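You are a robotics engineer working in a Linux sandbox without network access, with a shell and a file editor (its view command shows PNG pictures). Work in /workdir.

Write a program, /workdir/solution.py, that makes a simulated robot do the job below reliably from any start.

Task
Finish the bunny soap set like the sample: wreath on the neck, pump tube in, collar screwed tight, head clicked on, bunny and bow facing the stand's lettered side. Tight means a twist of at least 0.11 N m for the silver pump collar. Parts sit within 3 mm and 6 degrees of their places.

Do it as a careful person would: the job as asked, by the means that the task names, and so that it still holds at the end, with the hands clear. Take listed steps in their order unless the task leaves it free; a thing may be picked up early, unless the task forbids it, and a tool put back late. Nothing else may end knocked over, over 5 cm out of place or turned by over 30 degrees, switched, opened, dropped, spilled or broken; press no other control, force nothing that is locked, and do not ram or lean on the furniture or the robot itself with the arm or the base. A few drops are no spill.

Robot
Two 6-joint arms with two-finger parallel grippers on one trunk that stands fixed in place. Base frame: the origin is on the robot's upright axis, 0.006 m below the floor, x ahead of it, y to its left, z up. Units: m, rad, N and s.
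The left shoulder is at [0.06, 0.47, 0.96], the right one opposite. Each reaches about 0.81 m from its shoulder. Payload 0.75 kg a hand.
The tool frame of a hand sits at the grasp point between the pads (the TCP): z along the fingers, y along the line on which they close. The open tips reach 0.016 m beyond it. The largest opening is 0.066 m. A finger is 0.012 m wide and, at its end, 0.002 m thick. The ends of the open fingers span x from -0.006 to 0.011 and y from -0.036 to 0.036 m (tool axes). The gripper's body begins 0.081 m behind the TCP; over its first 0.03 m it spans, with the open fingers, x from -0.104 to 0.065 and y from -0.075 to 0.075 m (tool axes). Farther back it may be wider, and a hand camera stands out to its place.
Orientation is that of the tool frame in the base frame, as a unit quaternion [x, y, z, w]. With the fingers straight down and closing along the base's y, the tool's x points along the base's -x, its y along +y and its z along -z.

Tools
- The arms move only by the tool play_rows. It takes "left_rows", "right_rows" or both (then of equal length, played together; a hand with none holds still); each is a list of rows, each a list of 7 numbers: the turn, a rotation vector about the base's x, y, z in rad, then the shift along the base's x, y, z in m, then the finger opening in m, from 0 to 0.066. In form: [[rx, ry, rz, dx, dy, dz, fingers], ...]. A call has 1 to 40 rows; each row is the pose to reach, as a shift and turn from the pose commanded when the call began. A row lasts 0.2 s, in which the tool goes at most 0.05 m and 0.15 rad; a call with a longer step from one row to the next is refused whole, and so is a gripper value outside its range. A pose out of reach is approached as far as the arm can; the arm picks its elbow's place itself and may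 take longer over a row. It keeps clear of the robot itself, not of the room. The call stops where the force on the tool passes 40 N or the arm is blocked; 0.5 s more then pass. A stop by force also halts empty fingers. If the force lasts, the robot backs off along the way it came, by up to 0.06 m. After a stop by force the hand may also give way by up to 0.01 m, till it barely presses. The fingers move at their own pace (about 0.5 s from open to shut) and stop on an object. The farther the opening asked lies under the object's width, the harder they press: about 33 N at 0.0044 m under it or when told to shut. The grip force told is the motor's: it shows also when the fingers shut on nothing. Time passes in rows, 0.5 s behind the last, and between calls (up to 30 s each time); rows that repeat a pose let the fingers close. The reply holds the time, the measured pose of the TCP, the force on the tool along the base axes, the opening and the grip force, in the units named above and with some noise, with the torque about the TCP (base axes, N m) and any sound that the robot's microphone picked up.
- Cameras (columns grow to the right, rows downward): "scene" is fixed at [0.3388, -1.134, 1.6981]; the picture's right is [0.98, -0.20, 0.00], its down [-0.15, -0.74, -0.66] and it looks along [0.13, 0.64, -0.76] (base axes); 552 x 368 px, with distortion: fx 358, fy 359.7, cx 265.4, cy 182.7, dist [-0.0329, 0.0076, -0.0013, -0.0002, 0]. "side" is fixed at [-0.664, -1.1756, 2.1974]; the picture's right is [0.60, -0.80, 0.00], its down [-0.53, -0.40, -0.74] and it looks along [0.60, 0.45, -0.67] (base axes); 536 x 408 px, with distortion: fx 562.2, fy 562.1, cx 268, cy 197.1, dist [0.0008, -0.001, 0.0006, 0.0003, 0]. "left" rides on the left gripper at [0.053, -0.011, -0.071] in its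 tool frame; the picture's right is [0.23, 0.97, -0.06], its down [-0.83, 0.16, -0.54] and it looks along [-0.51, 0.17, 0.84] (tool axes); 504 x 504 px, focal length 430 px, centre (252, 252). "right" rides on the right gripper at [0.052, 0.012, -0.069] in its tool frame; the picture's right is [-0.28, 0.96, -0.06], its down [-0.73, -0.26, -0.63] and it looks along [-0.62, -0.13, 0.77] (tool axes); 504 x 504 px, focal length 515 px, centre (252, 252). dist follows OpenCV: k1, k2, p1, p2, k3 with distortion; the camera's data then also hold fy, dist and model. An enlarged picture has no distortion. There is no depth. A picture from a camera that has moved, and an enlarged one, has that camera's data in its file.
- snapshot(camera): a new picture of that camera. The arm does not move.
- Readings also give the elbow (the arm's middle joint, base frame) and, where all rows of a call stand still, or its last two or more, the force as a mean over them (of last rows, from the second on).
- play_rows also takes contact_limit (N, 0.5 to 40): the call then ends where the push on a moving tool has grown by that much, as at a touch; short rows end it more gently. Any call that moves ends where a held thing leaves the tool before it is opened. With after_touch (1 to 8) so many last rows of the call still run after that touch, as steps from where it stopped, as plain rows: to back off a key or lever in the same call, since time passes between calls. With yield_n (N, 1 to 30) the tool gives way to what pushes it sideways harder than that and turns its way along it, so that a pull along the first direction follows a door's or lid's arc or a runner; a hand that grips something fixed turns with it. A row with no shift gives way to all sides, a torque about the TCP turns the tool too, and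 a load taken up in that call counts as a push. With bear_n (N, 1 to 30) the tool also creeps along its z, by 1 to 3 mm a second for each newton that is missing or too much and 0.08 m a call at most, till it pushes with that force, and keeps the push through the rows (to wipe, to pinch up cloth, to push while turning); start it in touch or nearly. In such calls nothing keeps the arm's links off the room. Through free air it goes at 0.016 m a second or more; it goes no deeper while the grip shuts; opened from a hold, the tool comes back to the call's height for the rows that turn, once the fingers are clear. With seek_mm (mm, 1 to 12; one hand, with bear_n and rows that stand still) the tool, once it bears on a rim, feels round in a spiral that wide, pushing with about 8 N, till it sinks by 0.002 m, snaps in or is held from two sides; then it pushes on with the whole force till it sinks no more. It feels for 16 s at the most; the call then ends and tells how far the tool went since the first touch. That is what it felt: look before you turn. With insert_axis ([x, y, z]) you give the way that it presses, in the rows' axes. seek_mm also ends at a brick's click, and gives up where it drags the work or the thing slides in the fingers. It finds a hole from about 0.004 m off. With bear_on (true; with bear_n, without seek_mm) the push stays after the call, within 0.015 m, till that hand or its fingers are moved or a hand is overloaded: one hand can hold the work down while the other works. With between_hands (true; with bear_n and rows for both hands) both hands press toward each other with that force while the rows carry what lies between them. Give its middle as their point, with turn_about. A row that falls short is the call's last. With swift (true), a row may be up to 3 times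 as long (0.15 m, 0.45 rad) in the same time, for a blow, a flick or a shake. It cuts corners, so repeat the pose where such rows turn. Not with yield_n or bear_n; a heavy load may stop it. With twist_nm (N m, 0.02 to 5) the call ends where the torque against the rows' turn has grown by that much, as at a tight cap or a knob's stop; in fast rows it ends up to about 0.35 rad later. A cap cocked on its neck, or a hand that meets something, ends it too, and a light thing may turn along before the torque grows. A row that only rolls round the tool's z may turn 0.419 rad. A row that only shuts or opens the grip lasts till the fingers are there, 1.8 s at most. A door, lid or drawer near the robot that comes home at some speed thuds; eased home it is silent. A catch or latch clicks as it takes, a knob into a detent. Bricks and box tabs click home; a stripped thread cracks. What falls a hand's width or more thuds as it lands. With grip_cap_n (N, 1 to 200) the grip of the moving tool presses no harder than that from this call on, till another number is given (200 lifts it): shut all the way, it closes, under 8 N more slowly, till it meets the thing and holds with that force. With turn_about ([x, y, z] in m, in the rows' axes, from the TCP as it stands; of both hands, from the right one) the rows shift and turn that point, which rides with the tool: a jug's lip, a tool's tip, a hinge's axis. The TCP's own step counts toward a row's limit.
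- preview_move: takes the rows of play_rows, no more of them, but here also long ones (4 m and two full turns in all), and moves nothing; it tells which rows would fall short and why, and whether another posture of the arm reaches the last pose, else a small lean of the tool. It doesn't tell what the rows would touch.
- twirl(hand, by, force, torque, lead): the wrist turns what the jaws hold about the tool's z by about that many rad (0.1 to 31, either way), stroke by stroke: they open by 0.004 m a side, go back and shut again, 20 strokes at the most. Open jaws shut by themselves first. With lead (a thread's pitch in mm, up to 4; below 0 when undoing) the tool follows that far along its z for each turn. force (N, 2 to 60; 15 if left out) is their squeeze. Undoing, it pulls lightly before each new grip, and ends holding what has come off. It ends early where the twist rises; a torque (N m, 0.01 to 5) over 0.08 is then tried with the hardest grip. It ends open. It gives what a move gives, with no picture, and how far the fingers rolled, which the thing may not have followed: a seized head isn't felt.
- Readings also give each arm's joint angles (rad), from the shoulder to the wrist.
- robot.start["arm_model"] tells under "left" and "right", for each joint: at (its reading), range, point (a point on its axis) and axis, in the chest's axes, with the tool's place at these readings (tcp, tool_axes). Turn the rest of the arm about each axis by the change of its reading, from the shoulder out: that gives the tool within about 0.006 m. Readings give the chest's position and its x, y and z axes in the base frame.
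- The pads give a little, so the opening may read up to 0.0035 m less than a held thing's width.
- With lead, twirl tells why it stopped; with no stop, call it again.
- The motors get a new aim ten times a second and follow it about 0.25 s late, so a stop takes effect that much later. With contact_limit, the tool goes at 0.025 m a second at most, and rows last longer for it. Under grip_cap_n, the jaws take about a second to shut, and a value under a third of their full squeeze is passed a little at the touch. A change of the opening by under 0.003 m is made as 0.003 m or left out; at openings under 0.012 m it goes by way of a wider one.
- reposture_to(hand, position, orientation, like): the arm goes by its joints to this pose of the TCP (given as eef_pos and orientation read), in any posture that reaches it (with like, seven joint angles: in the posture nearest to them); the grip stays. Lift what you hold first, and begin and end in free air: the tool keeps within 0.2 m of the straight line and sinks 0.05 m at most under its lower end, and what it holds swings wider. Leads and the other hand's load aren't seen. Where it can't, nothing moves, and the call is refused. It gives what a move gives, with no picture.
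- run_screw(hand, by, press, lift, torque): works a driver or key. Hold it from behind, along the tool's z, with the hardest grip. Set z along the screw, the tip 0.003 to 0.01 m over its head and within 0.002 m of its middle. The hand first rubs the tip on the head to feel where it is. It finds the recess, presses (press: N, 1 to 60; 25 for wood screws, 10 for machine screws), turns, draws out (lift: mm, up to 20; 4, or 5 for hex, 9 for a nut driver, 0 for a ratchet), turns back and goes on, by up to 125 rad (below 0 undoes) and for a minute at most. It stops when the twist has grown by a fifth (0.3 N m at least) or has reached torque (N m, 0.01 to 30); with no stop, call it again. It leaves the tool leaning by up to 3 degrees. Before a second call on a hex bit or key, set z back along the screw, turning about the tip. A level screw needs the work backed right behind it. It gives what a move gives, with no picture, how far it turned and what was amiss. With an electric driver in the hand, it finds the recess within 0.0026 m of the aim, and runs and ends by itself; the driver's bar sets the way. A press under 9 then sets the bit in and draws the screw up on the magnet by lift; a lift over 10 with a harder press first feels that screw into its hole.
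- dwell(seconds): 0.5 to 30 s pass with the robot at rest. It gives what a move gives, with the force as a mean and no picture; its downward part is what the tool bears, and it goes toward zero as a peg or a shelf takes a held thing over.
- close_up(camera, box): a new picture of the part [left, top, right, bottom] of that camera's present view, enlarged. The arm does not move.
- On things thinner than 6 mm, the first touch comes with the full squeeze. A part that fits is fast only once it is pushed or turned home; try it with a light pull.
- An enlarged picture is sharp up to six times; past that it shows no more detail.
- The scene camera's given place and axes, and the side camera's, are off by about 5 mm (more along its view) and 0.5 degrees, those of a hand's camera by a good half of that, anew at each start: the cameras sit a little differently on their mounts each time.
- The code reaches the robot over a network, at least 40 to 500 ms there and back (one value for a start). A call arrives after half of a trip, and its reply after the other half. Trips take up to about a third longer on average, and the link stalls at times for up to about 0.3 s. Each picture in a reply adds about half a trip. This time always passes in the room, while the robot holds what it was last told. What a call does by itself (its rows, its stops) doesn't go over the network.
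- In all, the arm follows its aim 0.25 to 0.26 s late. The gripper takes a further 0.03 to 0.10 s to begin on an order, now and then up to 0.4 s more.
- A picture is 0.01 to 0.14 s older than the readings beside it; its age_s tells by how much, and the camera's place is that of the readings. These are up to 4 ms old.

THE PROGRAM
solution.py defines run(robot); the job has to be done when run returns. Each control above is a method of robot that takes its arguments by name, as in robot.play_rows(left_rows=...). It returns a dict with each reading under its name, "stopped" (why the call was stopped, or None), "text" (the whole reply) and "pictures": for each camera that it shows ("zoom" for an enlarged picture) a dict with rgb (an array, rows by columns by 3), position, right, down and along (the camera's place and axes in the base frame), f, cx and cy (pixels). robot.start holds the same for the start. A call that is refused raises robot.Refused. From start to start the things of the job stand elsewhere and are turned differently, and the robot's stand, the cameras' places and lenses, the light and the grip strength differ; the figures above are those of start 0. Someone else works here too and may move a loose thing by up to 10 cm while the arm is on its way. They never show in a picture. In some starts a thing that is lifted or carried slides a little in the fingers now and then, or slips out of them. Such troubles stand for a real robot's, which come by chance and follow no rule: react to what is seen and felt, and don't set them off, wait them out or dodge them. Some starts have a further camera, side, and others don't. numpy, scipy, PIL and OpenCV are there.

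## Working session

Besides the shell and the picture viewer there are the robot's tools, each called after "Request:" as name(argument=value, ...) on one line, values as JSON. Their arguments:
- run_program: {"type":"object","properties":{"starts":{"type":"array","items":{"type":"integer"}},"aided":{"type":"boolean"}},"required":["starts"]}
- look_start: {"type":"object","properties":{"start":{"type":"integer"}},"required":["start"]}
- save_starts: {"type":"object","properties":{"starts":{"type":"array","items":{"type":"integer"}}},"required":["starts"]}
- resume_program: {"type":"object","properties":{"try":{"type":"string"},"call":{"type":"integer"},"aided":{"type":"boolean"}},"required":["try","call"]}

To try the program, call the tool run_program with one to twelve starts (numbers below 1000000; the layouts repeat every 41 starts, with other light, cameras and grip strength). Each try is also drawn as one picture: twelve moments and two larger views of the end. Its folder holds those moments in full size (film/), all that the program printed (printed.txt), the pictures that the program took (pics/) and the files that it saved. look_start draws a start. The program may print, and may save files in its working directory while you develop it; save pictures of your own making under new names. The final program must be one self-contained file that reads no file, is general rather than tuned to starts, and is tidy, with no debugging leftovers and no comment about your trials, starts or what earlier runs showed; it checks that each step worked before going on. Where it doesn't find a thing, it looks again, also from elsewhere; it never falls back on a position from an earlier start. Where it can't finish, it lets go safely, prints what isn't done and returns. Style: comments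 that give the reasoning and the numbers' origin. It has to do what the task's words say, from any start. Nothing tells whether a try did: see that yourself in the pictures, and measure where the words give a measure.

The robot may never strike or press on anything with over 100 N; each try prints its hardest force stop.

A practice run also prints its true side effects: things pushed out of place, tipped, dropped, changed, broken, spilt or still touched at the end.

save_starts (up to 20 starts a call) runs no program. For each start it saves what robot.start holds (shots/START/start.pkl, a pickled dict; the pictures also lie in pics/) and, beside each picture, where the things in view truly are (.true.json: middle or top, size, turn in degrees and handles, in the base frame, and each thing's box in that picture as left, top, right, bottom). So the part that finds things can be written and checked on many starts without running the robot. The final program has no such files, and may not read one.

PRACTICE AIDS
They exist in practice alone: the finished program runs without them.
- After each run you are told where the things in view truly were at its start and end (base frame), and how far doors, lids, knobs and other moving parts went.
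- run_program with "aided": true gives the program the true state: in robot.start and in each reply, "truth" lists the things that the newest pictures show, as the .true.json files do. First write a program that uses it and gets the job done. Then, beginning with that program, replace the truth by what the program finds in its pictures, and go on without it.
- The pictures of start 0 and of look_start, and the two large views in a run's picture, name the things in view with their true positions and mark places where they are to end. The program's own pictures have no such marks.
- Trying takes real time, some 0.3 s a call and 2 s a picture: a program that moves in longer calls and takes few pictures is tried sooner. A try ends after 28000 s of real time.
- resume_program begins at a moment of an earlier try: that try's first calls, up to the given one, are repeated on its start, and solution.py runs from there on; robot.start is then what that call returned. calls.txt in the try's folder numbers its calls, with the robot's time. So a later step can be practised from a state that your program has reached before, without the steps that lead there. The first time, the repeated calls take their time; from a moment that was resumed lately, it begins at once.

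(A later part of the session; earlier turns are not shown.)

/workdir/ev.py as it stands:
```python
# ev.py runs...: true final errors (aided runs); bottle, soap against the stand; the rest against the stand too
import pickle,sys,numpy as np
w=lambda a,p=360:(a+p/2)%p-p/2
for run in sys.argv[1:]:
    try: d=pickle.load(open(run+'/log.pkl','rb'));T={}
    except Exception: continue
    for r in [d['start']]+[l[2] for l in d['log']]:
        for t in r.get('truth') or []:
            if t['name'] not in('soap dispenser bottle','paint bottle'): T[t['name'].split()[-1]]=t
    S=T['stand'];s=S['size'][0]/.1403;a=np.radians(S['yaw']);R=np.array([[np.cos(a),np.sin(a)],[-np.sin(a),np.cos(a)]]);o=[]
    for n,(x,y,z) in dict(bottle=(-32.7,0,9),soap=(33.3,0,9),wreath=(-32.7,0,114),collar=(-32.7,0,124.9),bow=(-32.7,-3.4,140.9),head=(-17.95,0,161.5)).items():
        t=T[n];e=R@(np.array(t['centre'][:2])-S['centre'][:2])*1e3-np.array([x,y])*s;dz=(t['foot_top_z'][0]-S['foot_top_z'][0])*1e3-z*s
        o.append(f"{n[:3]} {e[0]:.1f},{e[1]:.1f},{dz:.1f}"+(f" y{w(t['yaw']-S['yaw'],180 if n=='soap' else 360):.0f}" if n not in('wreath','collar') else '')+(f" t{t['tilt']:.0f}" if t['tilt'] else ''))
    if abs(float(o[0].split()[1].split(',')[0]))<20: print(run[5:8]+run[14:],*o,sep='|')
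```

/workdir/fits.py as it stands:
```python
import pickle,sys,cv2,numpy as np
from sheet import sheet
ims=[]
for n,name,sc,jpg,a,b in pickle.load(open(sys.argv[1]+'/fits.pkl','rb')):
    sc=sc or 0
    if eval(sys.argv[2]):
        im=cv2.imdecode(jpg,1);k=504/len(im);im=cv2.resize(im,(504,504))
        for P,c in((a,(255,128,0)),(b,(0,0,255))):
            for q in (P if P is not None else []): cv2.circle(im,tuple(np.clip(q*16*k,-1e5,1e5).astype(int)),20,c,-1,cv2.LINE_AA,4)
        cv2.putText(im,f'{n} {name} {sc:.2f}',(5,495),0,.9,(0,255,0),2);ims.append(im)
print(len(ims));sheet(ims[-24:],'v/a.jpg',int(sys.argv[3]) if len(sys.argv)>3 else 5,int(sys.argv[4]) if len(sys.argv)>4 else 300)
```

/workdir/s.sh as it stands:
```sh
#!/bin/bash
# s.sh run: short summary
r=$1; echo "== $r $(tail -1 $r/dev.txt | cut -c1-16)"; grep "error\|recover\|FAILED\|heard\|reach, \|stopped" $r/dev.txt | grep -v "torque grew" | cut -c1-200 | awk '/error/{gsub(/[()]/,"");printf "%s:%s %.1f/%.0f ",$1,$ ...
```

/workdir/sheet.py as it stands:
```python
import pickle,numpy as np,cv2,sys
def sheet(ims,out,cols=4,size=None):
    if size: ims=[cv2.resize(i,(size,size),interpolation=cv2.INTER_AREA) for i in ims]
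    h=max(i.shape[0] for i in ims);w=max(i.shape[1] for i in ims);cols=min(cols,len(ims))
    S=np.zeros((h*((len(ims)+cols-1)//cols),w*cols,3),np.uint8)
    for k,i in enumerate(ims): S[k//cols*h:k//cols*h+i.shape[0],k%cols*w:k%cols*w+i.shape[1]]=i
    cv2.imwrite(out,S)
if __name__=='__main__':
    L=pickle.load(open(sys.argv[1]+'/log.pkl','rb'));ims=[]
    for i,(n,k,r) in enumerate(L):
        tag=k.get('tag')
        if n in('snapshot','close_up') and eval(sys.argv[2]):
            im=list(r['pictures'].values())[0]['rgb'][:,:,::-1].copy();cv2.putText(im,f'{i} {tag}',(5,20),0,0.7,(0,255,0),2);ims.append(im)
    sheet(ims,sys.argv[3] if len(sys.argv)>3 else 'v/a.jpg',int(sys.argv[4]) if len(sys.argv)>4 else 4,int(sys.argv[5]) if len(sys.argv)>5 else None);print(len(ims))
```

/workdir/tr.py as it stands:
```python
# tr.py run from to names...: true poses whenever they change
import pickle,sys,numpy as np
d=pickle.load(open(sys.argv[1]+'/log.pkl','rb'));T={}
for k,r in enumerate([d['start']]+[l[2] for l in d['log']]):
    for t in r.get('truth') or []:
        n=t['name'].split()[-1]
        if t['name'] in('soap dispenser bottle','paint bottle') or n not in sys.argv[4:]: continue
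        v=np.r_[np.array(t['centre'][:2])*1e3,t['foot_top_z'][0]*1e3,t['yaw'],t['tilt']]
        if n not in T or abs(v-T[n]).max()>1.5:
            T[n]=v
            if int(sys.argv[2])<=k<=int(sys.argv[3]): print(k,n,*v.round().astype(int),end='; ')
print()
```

Request:
run_program(starts=[41,84,85,87,88,89,90,91], aided=true)

```text
start 41: the program ran to its end; ended at 695 s after 466 calls; force stops 0; side effects: none; picture: runs/032_start41/film.png
truly, at the start (base frame, m): marble soap stand middle [0.512, 0.01, 0.773], turned -104.0 degrees; small bunny bottle middle [0.54, 0.134, 0.824], turned 108.0 degrees; paper rose wreath middle [0.468, 0.151, 0.771], turned -148.0 degrees; white pump tube middle [0.507, 0.276, 0.842], turned 143.0 degrees; purple satin bow middle [0.383, -0.092, 0.771], turned -163.0 degrees; oval guest soap middle [0.418, -0.035, 0.775], turned 36.0 degrees; silver pump collar middle [0.402, 0.157, 0.773], turned -159.0 degrees; silver pump head middle [0.346, -0.249, 0.774], turned 128.0 degrees; sample soap set middle [0.464, -0.21, 0.859], turned -97.0 degrees; tall pump holder middle [0.507, 0.276, 0.821], turned -107.0 degrees; flat paintbrush middle [0.647, -0.218, 0.769], turned 27.0 degrees
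truly, at the end (base frame, m): marble soap stand middle [0.512, 0.01, 0.773], turned -104.0 degrees; small bunny bottle middle [0.396, 0.081, 0.824], turned 46.0 degrees; paper rose wreath middle [0.396, 0.08, 0.868], turned 92.0 degrees; white pump tube middle [0.396, 0.081, 0.847], turned 130.0 degrees; purple satin bow middle [0.398, 0.08, 0.894], turned 47.0 degrees; oval guest soap middle [0.418, -0.035, 0.775], turned 36.0 degrees; silver pump collar middle [0.396, 0.081, 0.88], turned -180.0 degrees; silver pump head middle [0.475, 0.149, 0.774], turned -83.0 degrees; sample soap set middle [0.464, -0.21, 0.859], turned -97.0 degrees; tall pump holder middle [0.507, 0.276, 0.821], turned -107.0 degrees; glitter jar lid middle [0.602, 0.531, 0.874], turned -45.0 degrees; glitter jar middle [0.602, 0.531, 0.821], turned -45.0 degrees; sealed sequin box middle [0.632, 0.303, 0.781], turned -96.0 degrees; black plastic tray middle [0.632, 0.303, 0.771], turned -96.0 degrees; paint bottle middle [0.733, 0.408, 0.954], turned -12.0 degrees; scalloped paper plate middle [0.704, 0.127, 0.811], turned -70.0 degrees
head on: no camera gets a view
head on: no camera gets a view
head on: no camera gets a view
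head on: no camera gets a view
head on: no camera gets a view
Not done: head on, head clicked, soap on the stand, bottle on the stand, all parts in their places

start 84: the program ran to its end; ended at 689 s after 536 calls; force stops 0; side effects: none; picture: runs/032_start84/film.png
truly, at the start (base frame, m): marble soap stand middle [0.43, 0.099, 0.767], turned 177.0 degrees; small bunny bottle middle [0.276, 0.285, 0.824], turned -85.0 degrees; paper rose wreath middle [0.31, 0.168, 0.764], turned -133.0 degrees; white pump tube middle [0.388, 0.273, 0.844], turned 82.0 degrees; purple satin bow middle [0.297, -0.001, 0.765], turned 52.0 degrees; oval guest soap middle [0.313, -0.071, 0.769], turned 108.0 degrees; silver pump collar middle [0.333, -0.173, 0.767], turned -158.0 degrees; silver pump head middle [0.325, 0.05, 0.768], turned -77.0 degrees; tall pump holder middle [0.388, 0.273, 0.821], turned -74.0 degrees; sample soap set middle [0.422, -0.071, 0.863], turned -87.0 degrees; scalloped paper plate middle [0.571, 0.294, 0.807], turned -62.0 degrees; wrapped napkin pack middle [0.596, 0.305, 0.804], turned -61.0 degrees
truly, at the end (base frame, m): marble soap stand middle [0.43, 0.099, 0.767], turned 177.0 degrees; small bunny bottle middle [0.463, 0.097, 0.834], turned 176.0 degrees; paper rose wreath middle [0.462, 0.097, 0.882], turned 177.0 degrees; white pump tube middle [0.464, 0.097, 0.859], turned 148.0 degrees; purple satin bow middle [0.464, 0.1, 0.911], turned 176.0 degrees; oval guest soap middle [0.396, 0.101, 0.778], turned -3.0 degrees; silver pump collar middle [0.463, 0.097, 0.896], turned -139.0 degrees; silver pump head middle [0.448, 0.099, 0.936], turned 175.0 degrees; tall pump holder middle [0.388, 0.273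, 0.821], turned -74.0 degrees; sample soap set middle [0.422, -0.071, 0.863], turned -87.0 degrees; scalloped paper plate middle [0.571, 0.294, 0.807], turned -62.0 degrees; wrapped napkin pack middle [0.596, 0.305, 0.804], turned -61.0 degrees; gel pen cap middle [0.639, 0.261, 0.763], turned 97.0 degrees; flat paintbrush middle [0.58, -0.013, 0.763], turned -12.0 degrees; sealed sequin box middle [0.478, 0.454, 0.774], turned -54.0 degrees; black plastic tray middle [0.478, 0.454, 0.764], turned -54.0 degrees
truly, parts that move: white craft case lid turns from 0 (shut) to 105 (open) degrees: -0 at the start, -0 to -0 on the way, -0 at the end
collar on: the collar is not to be seen where it should be
The soap set is finished.

start 85: the program ran to its end; ended at 891 s after 549 calls; force stops 0; side effects: none; picture: runs/032_start85/film.png
truly, at the start (base frame, m): marble soap stand middle [0.428, 0.046, 0.77], turned 160.0 degrees; small bunny bottle middle [0.494, 0.203, 0.821], turned -44.0 degrees; paper rose wreath middle [0.327, -0.046, 0.768], turned 179.0 degrees; white pump tube middle [0.372, 0.276, 0.839], turned -128.0 degrees; purple satin bow middle [0.323, 0.037, 0.769], turned 113.0 degrees; oval guest soap middle [0.407, 0.155, 0.772], turned 71.0 degrees; silver pump collar middle [0.484, 0.142, 0.77], turned -121.0 degrees; silver pump head middle [0.314, 0.158, 0.771], turned -130.0 degrees; tall pump holder middle [0.372, 0.276, 0.819], turned -90.0 degrees; sample soap set middle [0.436, -0.108, 0.856], turned -96.0 degrees; sealed sequin box middle [0.524, 0.416, 0.778], turned -40.0 degrees; scalloped paper plate middle [0.635, 0.202, 0.812], turned -72.0 degrees; paint bottle cap middle [0.659, 0.46, 0.996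], turned -21.0 degrees; black plastic tray middle [0.524, 0.416, 0.769], turned -40.0 degrees; glitter jar lid middle [0.486, 0.558, 0.877], turned -83.0 degrees; paint bottle middle [0.659, 0.46, 0.952], turned -21.0 degrees
truly, at the end (base frame, m): marble soap stand middle [0.428, 0.046, 0.77], turned 160.0 degrees; small bunny bottle middle [0.457, 0.036, 0.83], turned 159.0 degrees; paper rose wreath middle [0.456, 0.036, 0.873], turned -27.0 degrees; white pump tube middle [0.457, 0.036, 0.852], turned 110.0 degrees; purple satin bow middle [0.458, 0.039, 0.899], turned 159.0 degrees; oval guest soap middle [0.399, 0.058, 0.781], turned -20.0 degrees; silver pump collar middle [0.457, 0.036, 0.885], turned -25.0 degrees; silver pump head middle [0.444, 0.041, 0.92], turned 158.0 degrees; tall pump holder middle [0.372, 0.276, 0.819], turned -90.0 degrees; sample soap set middle [0.436, -0.108, 0.856], turned -96.0 degrees; scalloped paper plate middle [0.635, 0.202, 0.812], turned -72.0 degrees; wrapped napkin pack middle [0.662, 0.21, 0.809], turned -71.0 degrees; sealed sequin box middle [0.524, 0.416, 0.778], turned -40.0 degrees; gel pen cap middle [0.697, 0.16, 0.768], turned 87.0 degrees; black plastic tray middle [0.524, 0.416, 0.769], turned -40.0 degrees; marble paperweight middle [0.696, 0.241, 0.787], turned -96.0 degrees
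The soap set is finished.

start 87: the program ran to its end; ended at 925 s after 555 calls; force stops 0; side effects: none; picture: runs/032_start87/film.png
truly, at the start (base frame, m): marble soap stand middle [0.486, -0.007, 0.777], turned -113.0 degrees; small bunny bottle middle [0.447, 0.151, 0.837], turned -74.0 degrees; paper rose wreath middle [0.375, -0.051, 0.775], turned -85.0 degrees; white pump tube middle [0.408, 0.25, 0.857], turned 108.0 degrees; purple satin bow middle [0.396, 0.058, 0.776], turned 104.0 degrees; oval guest soap middle [0.517, 0.126, 0.779], turned -102.0 degrees; silver pump collar middle [0.337, 0.073, 0.777], turned 73.0 degrees; silver pump head middle [0.33, -0.218, 0.778], turned 134.0 degrees; sample soap set middle [0.445, -0.19, 0.877], turned -97.0 degrees; tall pump holder middle [0.408, 0.25, 0.833], turned -100.0 degrees; glitter jar lid middle [0.509, 0.466, 0.893], turned -49.0 degrees; sealed sequin box middle [0.547, 0.341, 0.783], turned -79.0 degrees; flat paintbrush middle [0.586, -0.278, 0.772], turned -45.0 degrees; black plastic tray middle [0.547, 0.341, 0.774], turned -79.0 degrees; glitter jar middle [0.509, 0.466, 0.833], turned -49.0 degrees; scalloped paper plate middle [0.666, 0.098, 0.817], turned -72.0 degrees
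truly, at the end (base frame, m): marble soap stand middle [0.486, -0.007, 0.777], turned -113.0 degrees; small bunny bottle middle [0.5, 0.025, 0.846], turned -114.0 degrees; paper rose wreath middle [0.5, 0.025, 0.896], turned -29.0 degrees; white pump tube middle [0.5, 0.025, 0.873], turned 70.0 degrees; purple satin bow middle [0.496, 0.026, 0.927], turned -110.0 degrees; oval guest soap middle [0.471, -0.04, 0.789], turned -114.0 degrees; silver pump collar middle [0.5, 0.025, 0.911], turned -120.0 degrees; silver pump head middle [0.493, 0.011, 0.952], turned -115.0 degrees; tall pump holder middle [0.408, 0.25, 0.833], turned -100.0 degrees; scalloped paper plate middle [0.666, 0.098, 0.817], turned -72.0 degrees; sample soap set middle [0.445, -0.19, 0.877], turned -97.0 degrees; wrapped napkin pack middle [0.694, 0.106, 0.815], turned -71.0 degrees; sealed sequin box middle [0.547, 0.341, 0.783], turned -79.0 degrees; black plastic tray middle [0.547, 0.341, 0.774], turned -79.0 degrees; marble paperweight middle [0.726, 0.136, 0.791], turned -96.0 degrees; glitter jar lid middle [0.509, 0.466, 0.893], turned -49.0 degrees
truly, parts that move: white craft case lid turns from 0 (shut) to 105 (open) degrees: -0 at the start, -0 to -0 on the way, -0 at the end
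The soap set is finished.

start 88: the program ran to its end; ended at 1489 s after 906 calls; force stops 0; side effects: none; picture: runs/032_start88/film.png
truly, at the start (base frame, m): marble soap stand middle [0.5, 0.062, 0.769], turned -80.0 degrees; small bunny bottle middle [0.405, 0.314, 0.824], turned -57.0 degrees; paper rose wreath middle [0.376, 0.058, 0.767], turned 175.0 degrees; white pump tube middle [0.477, 0.224, 0.843], turned -69.0 degrees; purple satin bow middle [0.369, 0.141, 0.768], turned 0.0 degrees; oval guest soap middle [0.383, -0.02, 0.771], turned 59.0 degrees; silver pump collar middle [0.416, -0.202, 0.769], turned -165.0 degrees; silver pump head middle [0.357, -0.115, 0.77], turned -133.0 degrees; sample soap set middle [0.496, -0.154, 0.862], turned -89.0 degrees; tall pump holder middle [0.477, 0.224, 0.821], turned -99.0 degrees; glitter jar lid middle [0.476, 0.505, 0.871], turned -49.0 degrees; scalloped paper plate middle [0.663, 0.209, 0.812], turned -64.0 degrees; sealed sequin box middle [0.587, 0.364, 0.777], turned -76.0 degrees; flat paintbrush middle [0.702, -0.091, 0.766], turned -13.0 degrees
truly, at the end (base frame, m): marble soap stand middle [0.5, 0.062, 0.769], turned -80.0 degrees; small bunny bottle middle [0.464, 0.094, 0.84], turned -94.0 degrees; paper rose wreath middle [0.464, 0.094, 0.887], turned -175.0 degrees; white pump tube middle [0.463, 0.094, 0.865], turned 25.0 degrees; purple satin bow middle [0.46, 0.094, 0.915], turned -93.0 degrees; oval guest soap middle [0.506, 0.029, 0.78], turned -79.0 degrees; silver pump collar middle [0.464, 0.094, 0.9], turned 154.0 degrees; silver pump head middle [0.462, 0.079, 0.938], turned -94.0 degrees; sample soap set middle [0.496, -0.154, 0.862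], turned -89.0 degrees; tall pump holder middle [0.477, 0.225, 0.821], turned -99.0 degrees; glitter jar middle [0.476, 0.505, 0.818], turned -49.0 degrees; paint bottle cap middle [0.626, 0.51, 0.995], turned -6.0 degrees; scalloped paper plate middle [0.663, 0.209, 0.812], turned -64.0 degrees; paint bottle middle [0.626, 0.51, 0.95], turned -6.0 degrees; flat paintbrush middle [0.702, -0.091, 0.766], turned -13.0 degrees; wrapped napkin pack middle [0.69, 0.221, 0.811], turned -63.0 degrees
soap on the stand: the left arm fell short
bottle on the stand: stopped in row 36 (left hand): the held thing left the tool; the commanded pose is now the measured one
bottle on the stand: not found: bottle
bottle on the stand: not found: bottle
bottle on the stand: not found: bottle
bottle on the stand: not found: bottle
Not done: bottle on the stand, all parts in their places

start 89: the program ran to its end; ended at 715 s after 525 calls; force stops 0; side effects: none; picture: runs/032_start89/film.png
truly, at the start (base frame, m): marble soap stand middle [0.514, 0.055, 0.777], turned -94.0 degrees; small bunny bottle middle [0.477, 0.179, 0.832], turned -68.0 degrees; paper rose wreath middle [0.361, 0.125, 0.774], turned -169.0 degrees; white pump tube middle [0.383, 0.324, 0.851], turned 117.0 degrees; purple satin bow middle [0.392, -0.025, 0.775], turned 170.0 degrees; oval guest soap middle [0.407, -0.228, 0.779], turned 31.0 degrees; silver pump collar middle [0.418, -0.077, 0.777], turned -3.0 degrees; silver pump head middle [0.414, 0.086, 0.778], turned -172.0 degrees; tall pump holder middle [0.383, 0.324, 0.829], turned -100.0 degrees; sample soap set middle [0.535, -0.175, 0.87], turned -87.0 degrees; sealed sequin box middle [0.559, 0.362, 0.785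], turned -87.0 degrees; black plastic tray middle [0.559, 0.362, 0.775], turned -87.0 degrees; glitter jar lid middle [0.512, 0.537, 0.891], turned -143.0 degrees; scalloped paper plate middle [0.684, 0.181, 0.815], turned -63.0 degrees; paint bottle cap middle [0.671, 0.486, 1.002], turned -26.0 degrees; wrapped napkin pack middle [0.711, 0.193, 0.815], turned -62.0 degrees
truly, at the end (base frame, m): marble soap stand middle [0.514, 0.055, 0.777], turned -94.0 degrees; small bunny bottle middle [0.517, 0.089, 0.841], turned -94.0 degrees; paper rose wreath middle [0.517, 0.089, 0.888], turned 128.0 degrees; white pump tube middle [0.517, 0.089, 0.866], turned 106.0 degrees; purple satin bow middle [0.514, 0.089, 0.917], turned -95.0 degrees; oval guest soap middle [0.512, 0.021, 0.788], turned -95.0 degrees; silver pump collar middle [0.517, 0.089, 0.902], turned 174.0 degrees; silver pump head middle [0.516, 0.074, 0.94], turned -96.0 degrees; sample soap set middle [0.535, -0.175, 0.87], turned -87.0 degrees; tall pump holder middle [0.383, 0.324, 0.829], turned -100.0 degrees; glitter jar lid middle [0.512, 0.537, 0.891], turned -143.0 degrees; glitter jar middle [0.512, 0.537, 0.832], turned -143.0 degrees; scalloped paper plate middle [0.684, 0.181, 0.815], turned -63.0 degrees; sealed sequin box middle [0.559, 0.362, 0.785], turned -87.0 degrees; flat paintbrush middle [0.677, -0.189, 0.772], turned -30.0 degrees; black plastic tray middle [0.559, 0.362, 0.775], turned -87.0 degrees
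The soap set is finished.

start 90: the program ran to its end; ended at 823 s after 553 calls; force stops 0; side effects: none; picture: runs/032_start90/film.png
truly, at the start (base frame, m): marble soap stand middle [0.456, 0.016, 0.765], turned -101.0 degrees; small bunny bottle middle [0.481, 0.127, 0.818], turned -74.0 degrees; paper rose wreath middle [0.381, 0.193, 0.763], turned -108.0 degrees; white pump tube middle [0.443, 0.285, 0.835], turned 116.0 degrees; purple satin bow middle [0.37, -0.038, 0.764], turned 115.0 degrees; oval guest soap middle [0.369, -0.233, 0.767], turned 5.0 degrees; silver pump collar middle [0.337, 0.098, 0.765], turned -69.0 degrees; silver pump head middle [0.338, -0.154, 0.766], turned 136.0 degrees; tall pump holder middle [0.443, 0.285, 0.815], turned -87.0 degrees; sample soap set middle [0.496, -0.149, 0.854], turned -89.0 degrees; glitter jar lid middle [0.516, 0.497, 0.883], turned -137.0 degrees; sealed sequin box middle [0.561, 0.372, 0.773], turned -129.0 degrees; glitter jar middle [0.516, 0.497, 0.822], turned -137.0 degrees; black plastic tray middle [0.561, 0.372, 0.763], turned -129.0 degrees; paint bottle cap middle [0.664, 0.497, 0.991], turned -18.0 degrees; paint bottle middle [0.664, 0.497, 0.947], turned -18.0 degrees
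truly, at the end (base frame, m): marble soap stand middle [0.456, 0.016, 0.765], turned -101.0 degrees; small bunny bottle middle [0.461, 0.048, 0.826], turned -101.0 degrees; paper rose wreath middle [0.461, 0.048, 0.871], turned 17.0 degrees; white pump tube middle [0.461, 0.048, 0.85], turned -152.0 degrees; purple satin bow middle [0.458, 0.049, 0.897], turned -100.0 degrees; oval guest soap middle [0.451, -0.015, 0.776], turned -101.0 degrees; silver pump collar middle [0.461, 0.048, 0.884], turned 17.0 degrees; silver pump head middle [0.458, 0.035, 0.919], turned -102.0 degrees; tall pump holder middle [0.443, 0.285, 0.815], turned -87.0 degrees; sample soap set middle [0.496, -0.149, 0.854], turned -89.0 degrees; scalloped paper plate middle [0.678, 0.17, 0.806], turned -66.0 degrees; sealed sequin box middle [0.561, 0.372, 0.773], turned -129.0 degrees; black plastic tray middle [0.561, 0.372, 0.763], turned -129.0 degrees; wrapped napkin pack middle [0.707, 0.18, 0.805], turned -65.0 degrees; glitter jar lid middle [0.516, 0.497, 0.883], turned -137.0 degrees; marble paperweight middle [0.735, 0.214, 0.781], turned -90.0 degrees
The soap set is finished.

start 91: the program ran to its end; ended at 961 s after 558 calls; force stops 0; side effects: none; picture: runs/032_start91/film.png
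truly, at the start (base frame, m): marble soap stand middle [0.518, -0.072, 0.763], turned -105.0 degrees; small bunny bottle middle [0.494, 0.066, 0.819], turned -162.0 degrees; paper rose wreath middle [0.425, 0.107, 0.761], turned -90.0 degrees; white pump tube middle [0.407, 0.207, 0.838], turned -37.0 degrees; purple satin bow middle [0.338, -0.302, 0.762], turned -143.0 degrees; oval guest soap middle [0.406, 0.018, 0.765], turned 51.0 degrees; silver pump collar middle [0.384, -0.105, 0.763], turned 55.0 degrees; silver pump head middle [0.346, -0.206, 0.764], turned -29.0 degrees; tall pump holder middle [0.407, 0.207, 0.816], turned -113.0 degrees; sample soap set middle [0.465, -0.296, 0.857], turned -85.0 degrees; scalloped paper plate middle [0.689, 0.061, 0.803], turned -73.0 degrees; wrapped napkin pack middle [0.718, 0.068, 0.802], turned -72.0 degrees; sealed sequin box middle [0.665, 0.245, 0.77], turned -138.0 degrees; black plastic tray middle [0.665, 0.245, 0.761], turned -138.0 degrees; flat paintbrush middle [0.665, -0.278, 0.759], turned 7.0 degrees
truly, at the end (base frame, m): marble soap stand middle [0.518, -0.072, 0.763], turned -105.0 degrees; small bunny bottle middle [0.526, -0.041, 0.828], turned -103.0 degrees; paper rose wreath middle [0.526, -0.04, 0.875], turned -59.0 degrees; white pump tube middle [0.527, -0.041, 0.853], turned -178.0 degrees; purple satin bow middle [0.523, -0.041, 0.904], turned -104.0 degrees; oval guest soap middle [0.508, -0.105, 0.774], turned 75.0 degrees; silver pump collar middle [0.526, -0.041, 0.889], turned -80.0 degrees; silver pump head middle [0.521, -0.055, 0.927], turned -112.0 degrees; sample soap set middle [0.465, -0.296, 0.857], turned -85.0 degrees; tall pump holder middle [0.407, 0.207,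 0.816], turned -113.0 degrees; glitter jar lid middle [0.566, 0.466, 0.865], turned -120.0 degrees; glitter jar middle [0.566, 0.466, 0.812], turned -120.0 degrees; scalloped paper plate middle [0.689, 0.061, 0.803], turned -73.0 degrees; flat paintbrush middle [0.665, -0.278, 0.759], turned 7.0 degrees; paint bottle cap middle [0.697, 0.364, 0.989], turned -23.0 degrees; wrapped napkin pack middle [0.718, 0.068, 0.802], turned -72.0 degrees
The soap set is finished.
```

```bash
cd /workdir; python3 ev.py runs/032*; sh s.sh runs/032_start91; python3 tr.py runs/032_start91 400 600 head;  python3 tr.py runs/032_start91 400 600 bottle; grep "grasp\|release\|inspect" runs/032_start91/dev.txt | tail -14 | tr '\n' ';'
```

```text
03241|bot -10.3,-129.7,-8.4 y150|soa 35.3,-80.3,-8.4 y-40|wre -9.3,-129.5,-8.4|col -10.3,-129.7,-8.6|bow -9.8,-124.4,-8.6 y151|hea -109.2,-69.5,-150.8 y21
03284|bot 1.0,0.3,0.6 y-1|soa -0.6,-0.2,0.6 y0|wre 2.0,0.3,0.4|col 1.0,0.3,0.0|bow 0.1,0.8,0.4 y-1|hea 0.7,-0.9,-0.1 y-2 t1
03285|bot -0.4,-0.5,-0.3 y-1|soa 0.5,-1.4,-0.3 y0|wre 0.6,-0.2,-0.6|col -0.4,-0.5,-0.7|bow -0.3,-0.5,-0.6 y-1|hea -0.1,-0.8,-0.6 y-2 t1
03287|bot 0.3,0.4,-0.7 y-1|soa 0.4,-0.9,-0.7 y-1|wre 0.3,0.4,-0.7|col 0.3,0.4,-1.4|bow 0.9,-0.0,-0.6 y3|hea 0.0,-0.6,-0.8 y-2
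03288|bot -5.1,-29.9,7.0 y-14|soa 0.3,0.2,0.0 y1|wre -5.1,-29.9,6.2|col -5.1,-29.9,6.4|bow -5.8,-30.4,6.4 y-13|hea -5.4,-34.5,6.8 y-14
03289|bot -1.0,0.6,0.9 y0|soa 0.4,0.4,0.9 y-1|wre -1.0,0.6,-0.4|col -1.0,0.6,-0.4|bow -0.8,1.1,-0.6 y-1|hea -0.9,0.7,-0.5 y-2 t1
03290|bot -1.1,-1.2,-0.6 y0|soa -0.4,1.0,-0.6 y0|wre -1.1,-1.2,-1.9|col -1.1,-1.2,-1.3|bow -1.5,-1.1,-1.6 y1|hea -1.9,-1.7,-2.2 y-1 t1
03291|bot 1.1,-0.3,-0.1 y2|soa 0.8,-1.1,-0.1 y0|wre 0.1,-0.6,-0.4|col 1.1,-0.3,-0.4|bow 1.9,0.2,-0.6 y1|hea 1.0,-1.5,-0.5 y-7
== runs/032_start91 558 wall 1422.86
85:wreath 1.5/0 85:wreath 1.5/0 160:tube 0.7/0 160:tube 0.7/0 197:collar 0.5/0 197:collar 0.5/0 271:collar 0.7/0 356:bow 0.6/0 356:bow 0.6/0 433:head 0.7/2 433:head 0.7/2 457 ! l [378.8 103.3 944.4] F 3 -4 21 T -0.05 o 6.5 0  {'heard': 'snap'}
464:head 0.3/4 464:head 0.3/4 496:soap 0.8/1 496:soap 0.8/1 533:bottle 0.5/0 533:bottle 0.5/0 540:bottle 1.1/1 540:bottle 1.1/1 540:bottle 1.1/1 544:soap 0.9/1 544:soap 0.9/1 544:soap 0.9/1 549:bow 1.9/1 549:wreath 1.1/0 549:tube 1.4/0 549:collar 0.4/0 549:bow 1.9/1 549:head 0.7/3 549:soap 0.9/1 549:bottle 1.1/2 549 > recover (None)

406 head 367 -69 788 -44 0; 408 head 375 84 960 -79 1; 409 head 377 85 955 -79 0; 412 head 374 85 933 -81 0; 413 head 375 86 925 -81 0; 416 head 375 87 923 -81 0; 417 head 375 85 923 -82 1; 418 head 376 85 919 -82 1; 419 head 376 85 916 -81 1; 453 head 376 85 914 -82 0; 457 head 376 86 909 -82 0; 510 head 376 84 935 -82 1; 512 head 377 83 960 -82 1; 513 head 524 -56 964 -112 1; 514 head 519 -52 957 -112 0; 520 head 520 -53 936 -111 0; 521 head 522 -54 929 -112 0; 526 head 521 -55 926 -112 0; 529 head 522 -54 921 -112 0; 530 head 522 -54 918 -112 0; 
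418 bottle 373 100 755 -73 0; 510 bottle 372 97 780 -73 1; 512 bottle 374 96 806 -73 1; 513 bottle 531 -42 810 -103 1; 514 bottle 524 -39 803 -103 0; 520 bottle 524 -39 782 -103 0; 521 bottle 527 -41 775 -103 0; 526 bottle 526 -42 772 -103 0; 529 bottle 527 -40 767 -103 0; 530 bottle 527 -41 764 -103 0; 
309 > grasp (left bow left/h270/p12/t0/c9.3);353 > release (left bottle);356 > grasp (right head right/h195/p0/t315/c0.0);386 > release (right None);389 > grasp (left head left/h345/p12/t0/c0.9);430 > release (left bottle);459 > inspect (head);464 > grasp (right soap right/h0/p24/t180/c4.8);493 > release (right stand);496 > grasp (right bottle right/h345/p-36/t0/c1.5);530 > release (right stand);533 > inspect (bottle);540 > inspect (soap);544 > inspect (bow);
```

```bash
cd /workdir && awk '$1>=356' runs/032_start91/dev.txt | grep "fit head" | awk '{printf "%s %s/%s/%s; ",$1,$4,$6,$7}'; python3 tr.py runs/032_start91 356 407 head; python3 fits.py runs/032_start91 "name=='head' and n>385" 6 260
```

```text
363 0.79/1/0.3d; 366 0.77/0/0.1d; 379 0.79/0/1.0d; 382 0.75/1/0.8d; 385 0.82/0/0.2d; 389 0.79/0/0.7d; 395 0.77/1/0.2d; 398 0.71/0/0.1d; 407 0.71/0/0.4d; 410 0.57/2/0.8d; 414 0.63/1/0.7d; 433 0.61/2/2.0d; 437 0.55/1/0.7d; 441 0.72/0/0.3d; 464 0.57/1/2.7d; 501 0.62/1/0.9d; 504 0.50/1/1.0d; 511 0.52/1/1.9d; 517 0.52/1/0.6d; 522 0.48/1/0.7d; 533 0.50/1/0.3d; 549 0.59/1/1.3d; 378 head 345 -208 793 -29 0; 380 head 366 -68 794 -45 1; 383 head 365 -66 769 -44 0; 384 head 365 -67 763 -45 0; 386 head 367 -68 755 -45 0; 406 head 367 -69 788 -44 0; 
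19
```

View /workdir/v/a.jpg

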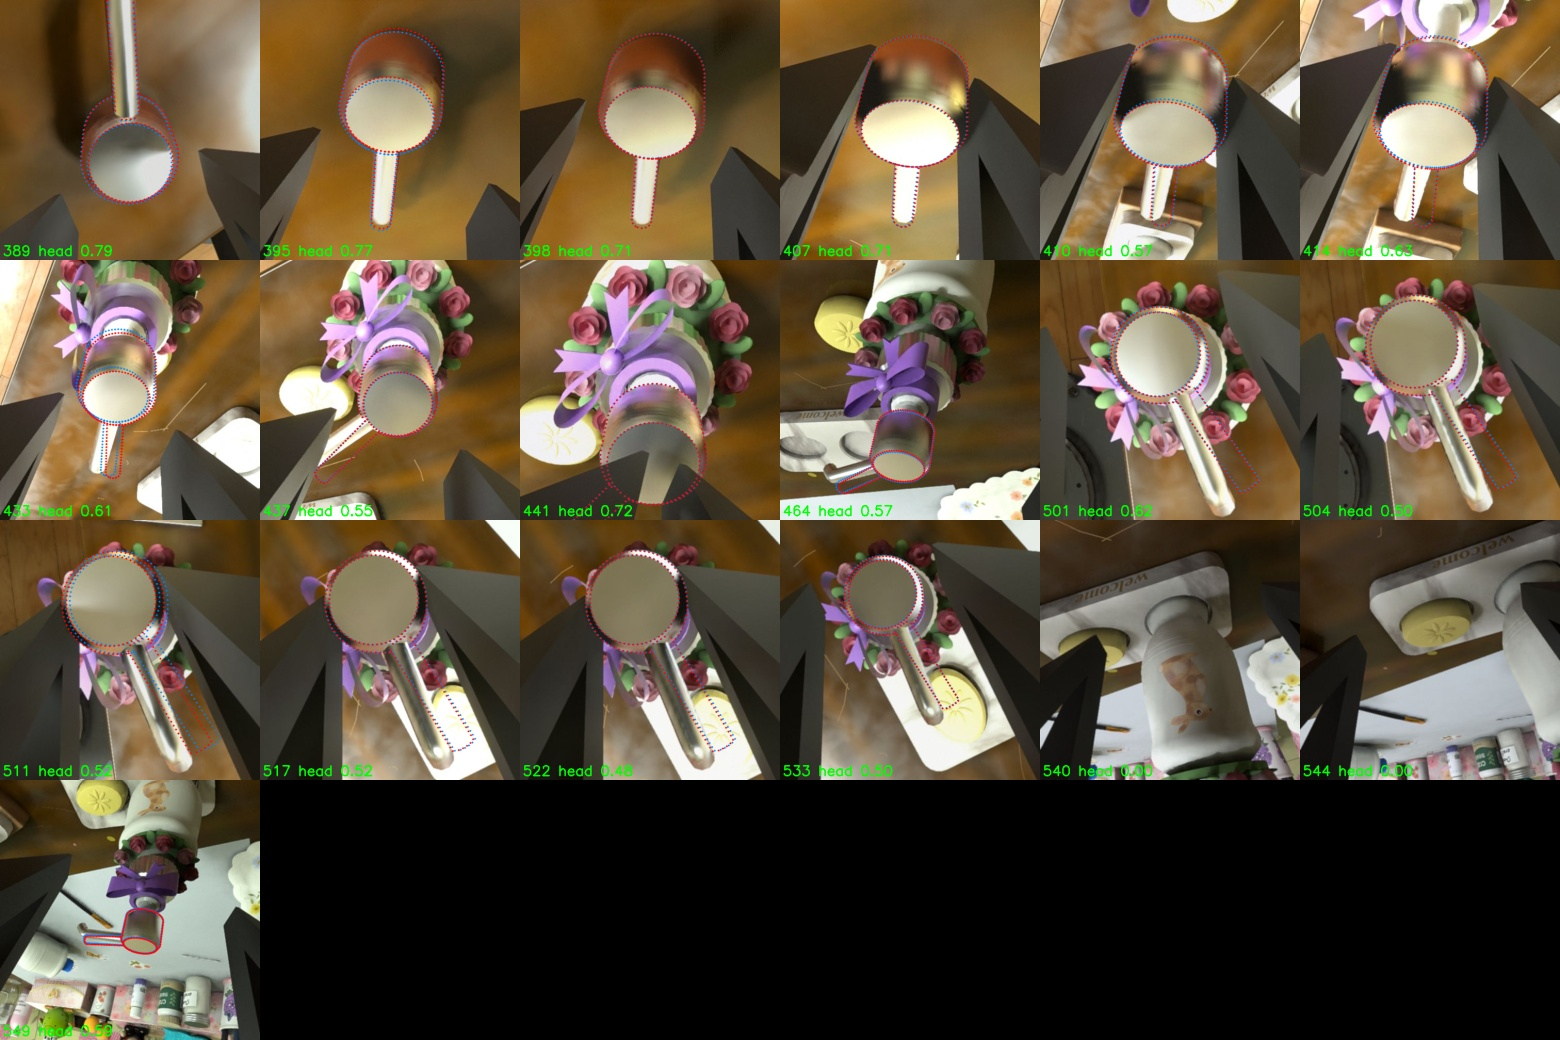

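```bash
cd /workdir && sh s.sh runs/032_start41 | head -3;  awk '$1>=425 && $1<=452' runs/032_start41/dev.txt | grep -v " \. " | cut -c1-110 | tail -32; python3 fits.py runs/032_start41 "n>438 and name in ('head','bow')" 6 260; grep -B7 -A1 "fell short" runs/032_start88/dev.txt | cut -c1-300
```

```text
== runs/032_start41 466 wall 1163.82
80:wreath 0.7/1 80:wreath 0.7/1 154:tube 0.8/0 154:tube 0.8/0 197:collar 0.5/0 197:collar 0.5/0 261:collar 0.2/0 360:bow 0.9/0 360:bow 0.9/0 381 > recover (no camera gets a view)
388 > recover (no camera gets a view)
430 fit head 0.61 chi 1 1.1d 0.7mm
432 fit head 0.59 chi 0 0.4d 0.3mm
437 trim 1.5 5 0.3 q3 0.90
438 step 3.8 3.5
439 step 1.5 -0.7
440 step 0.9 0.6
441 step 0.6 1.4
442 step 0.6 -0.7
442 < sink ([382.9  -2.3 786.6]) = -0.0007142
446 fit head 0.55 chi 1 1.8d 0.5mm
446 > place (left head [480. 160.] 19)
450 fit head 0.57 chi 0 0.4d 0.1mm
4
504 < sink ([358.5 -88.6 790.3]) = 0.0003193
505 . l [358.  -80.1 787.2] F -1 2 1 T 0.01 o 34.7 7 {'grip_cap_n': 6} 
506 . l [357.8 -77.9 813.8] F 0 -2 -4 T -0.06 o 34.7 7  
507 fit soap 0.80 chi 0 0.3d 0.4mm
507 > place (left soap stand 0)
508 . l [359.3 -77.9 850.6] F 1 -3 -4 T 0.01 o 34.7 7  
509 ! l [516.5 -14.2 854.4] F 2 -1 0 T -0.01 o 34.7 7  {'left hand out of reach, approached as far as the arm can': 'row 8 (row 8: joint 2 at its end (1 is at the shoulder); short by 0.01 m and 0.017 rad)'}
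509 > recover (the left arm fell short)
510 . l [496.   -2.8 837.5] F 2 -1 -3 T -0.02 o 34.7 7  
```

View /workdir/v/a.jpg

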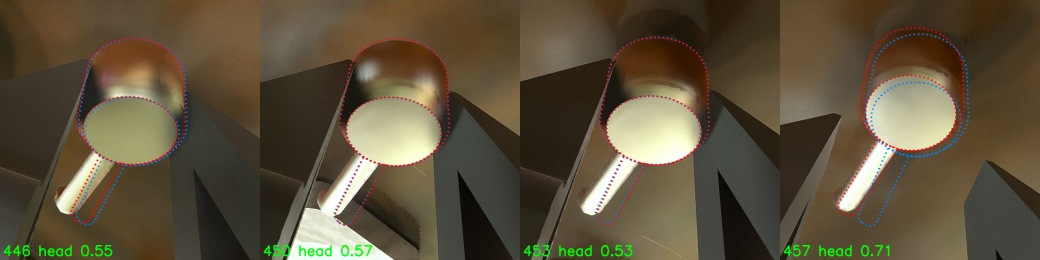

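```bash
cd /workdir && wc -l src/*.py && ls
```

```text
   221 src/a_geom.py
   117 src/b_parts.py
    69 src/c_kin.py
   159 src/d_belief.py
   332 src/e_vision.py
   341 src/f_motion.py
   263 src/g_plan.py
   202 src/h_scout.py
   468 src/i_job.py
  2172 total
__pycache__
a1.py
a10.py
a2.py
a3.py
a4.py
a5.py
a6.py
a7.py
a8.py
a9.py
acc.py
b.sh
ba.py
d.sh
dev.py
dist.py
e1.py
e2.py
e3.py
e4.py
e5.py
e6.py
ed.py
ev.py
f1.py
f10.py
f2.py
f3.py
f4.py
f5.py
f6.py
f7.py
f8.py
f9.py
fits.py
jl.py
jumps.py
kinset.pkl
lay.py
lib.py
mm.sh
mock.py
mock2.py
mods.py
mont.py
par.json
pics
plot.py
rp.py
rp2.py
runs
s.sh
sheet.py
shots
shp.py
shp2.py
solution.py
src
start0
t1.py
t10.py
t11.py
t12.py
t13.py
t14.py
t2.py
t3.py
t4.py
t4.sh
t5.py
t6.py
t7.py
t8.py
t9.py
tr.py
v
x1.py
x2.py
x3.py
x4.py
x5.py
x6.py
x7.py
x8.py
x9.py
xlib.py
y1.py
y2.py
y3.py
y4.py
```

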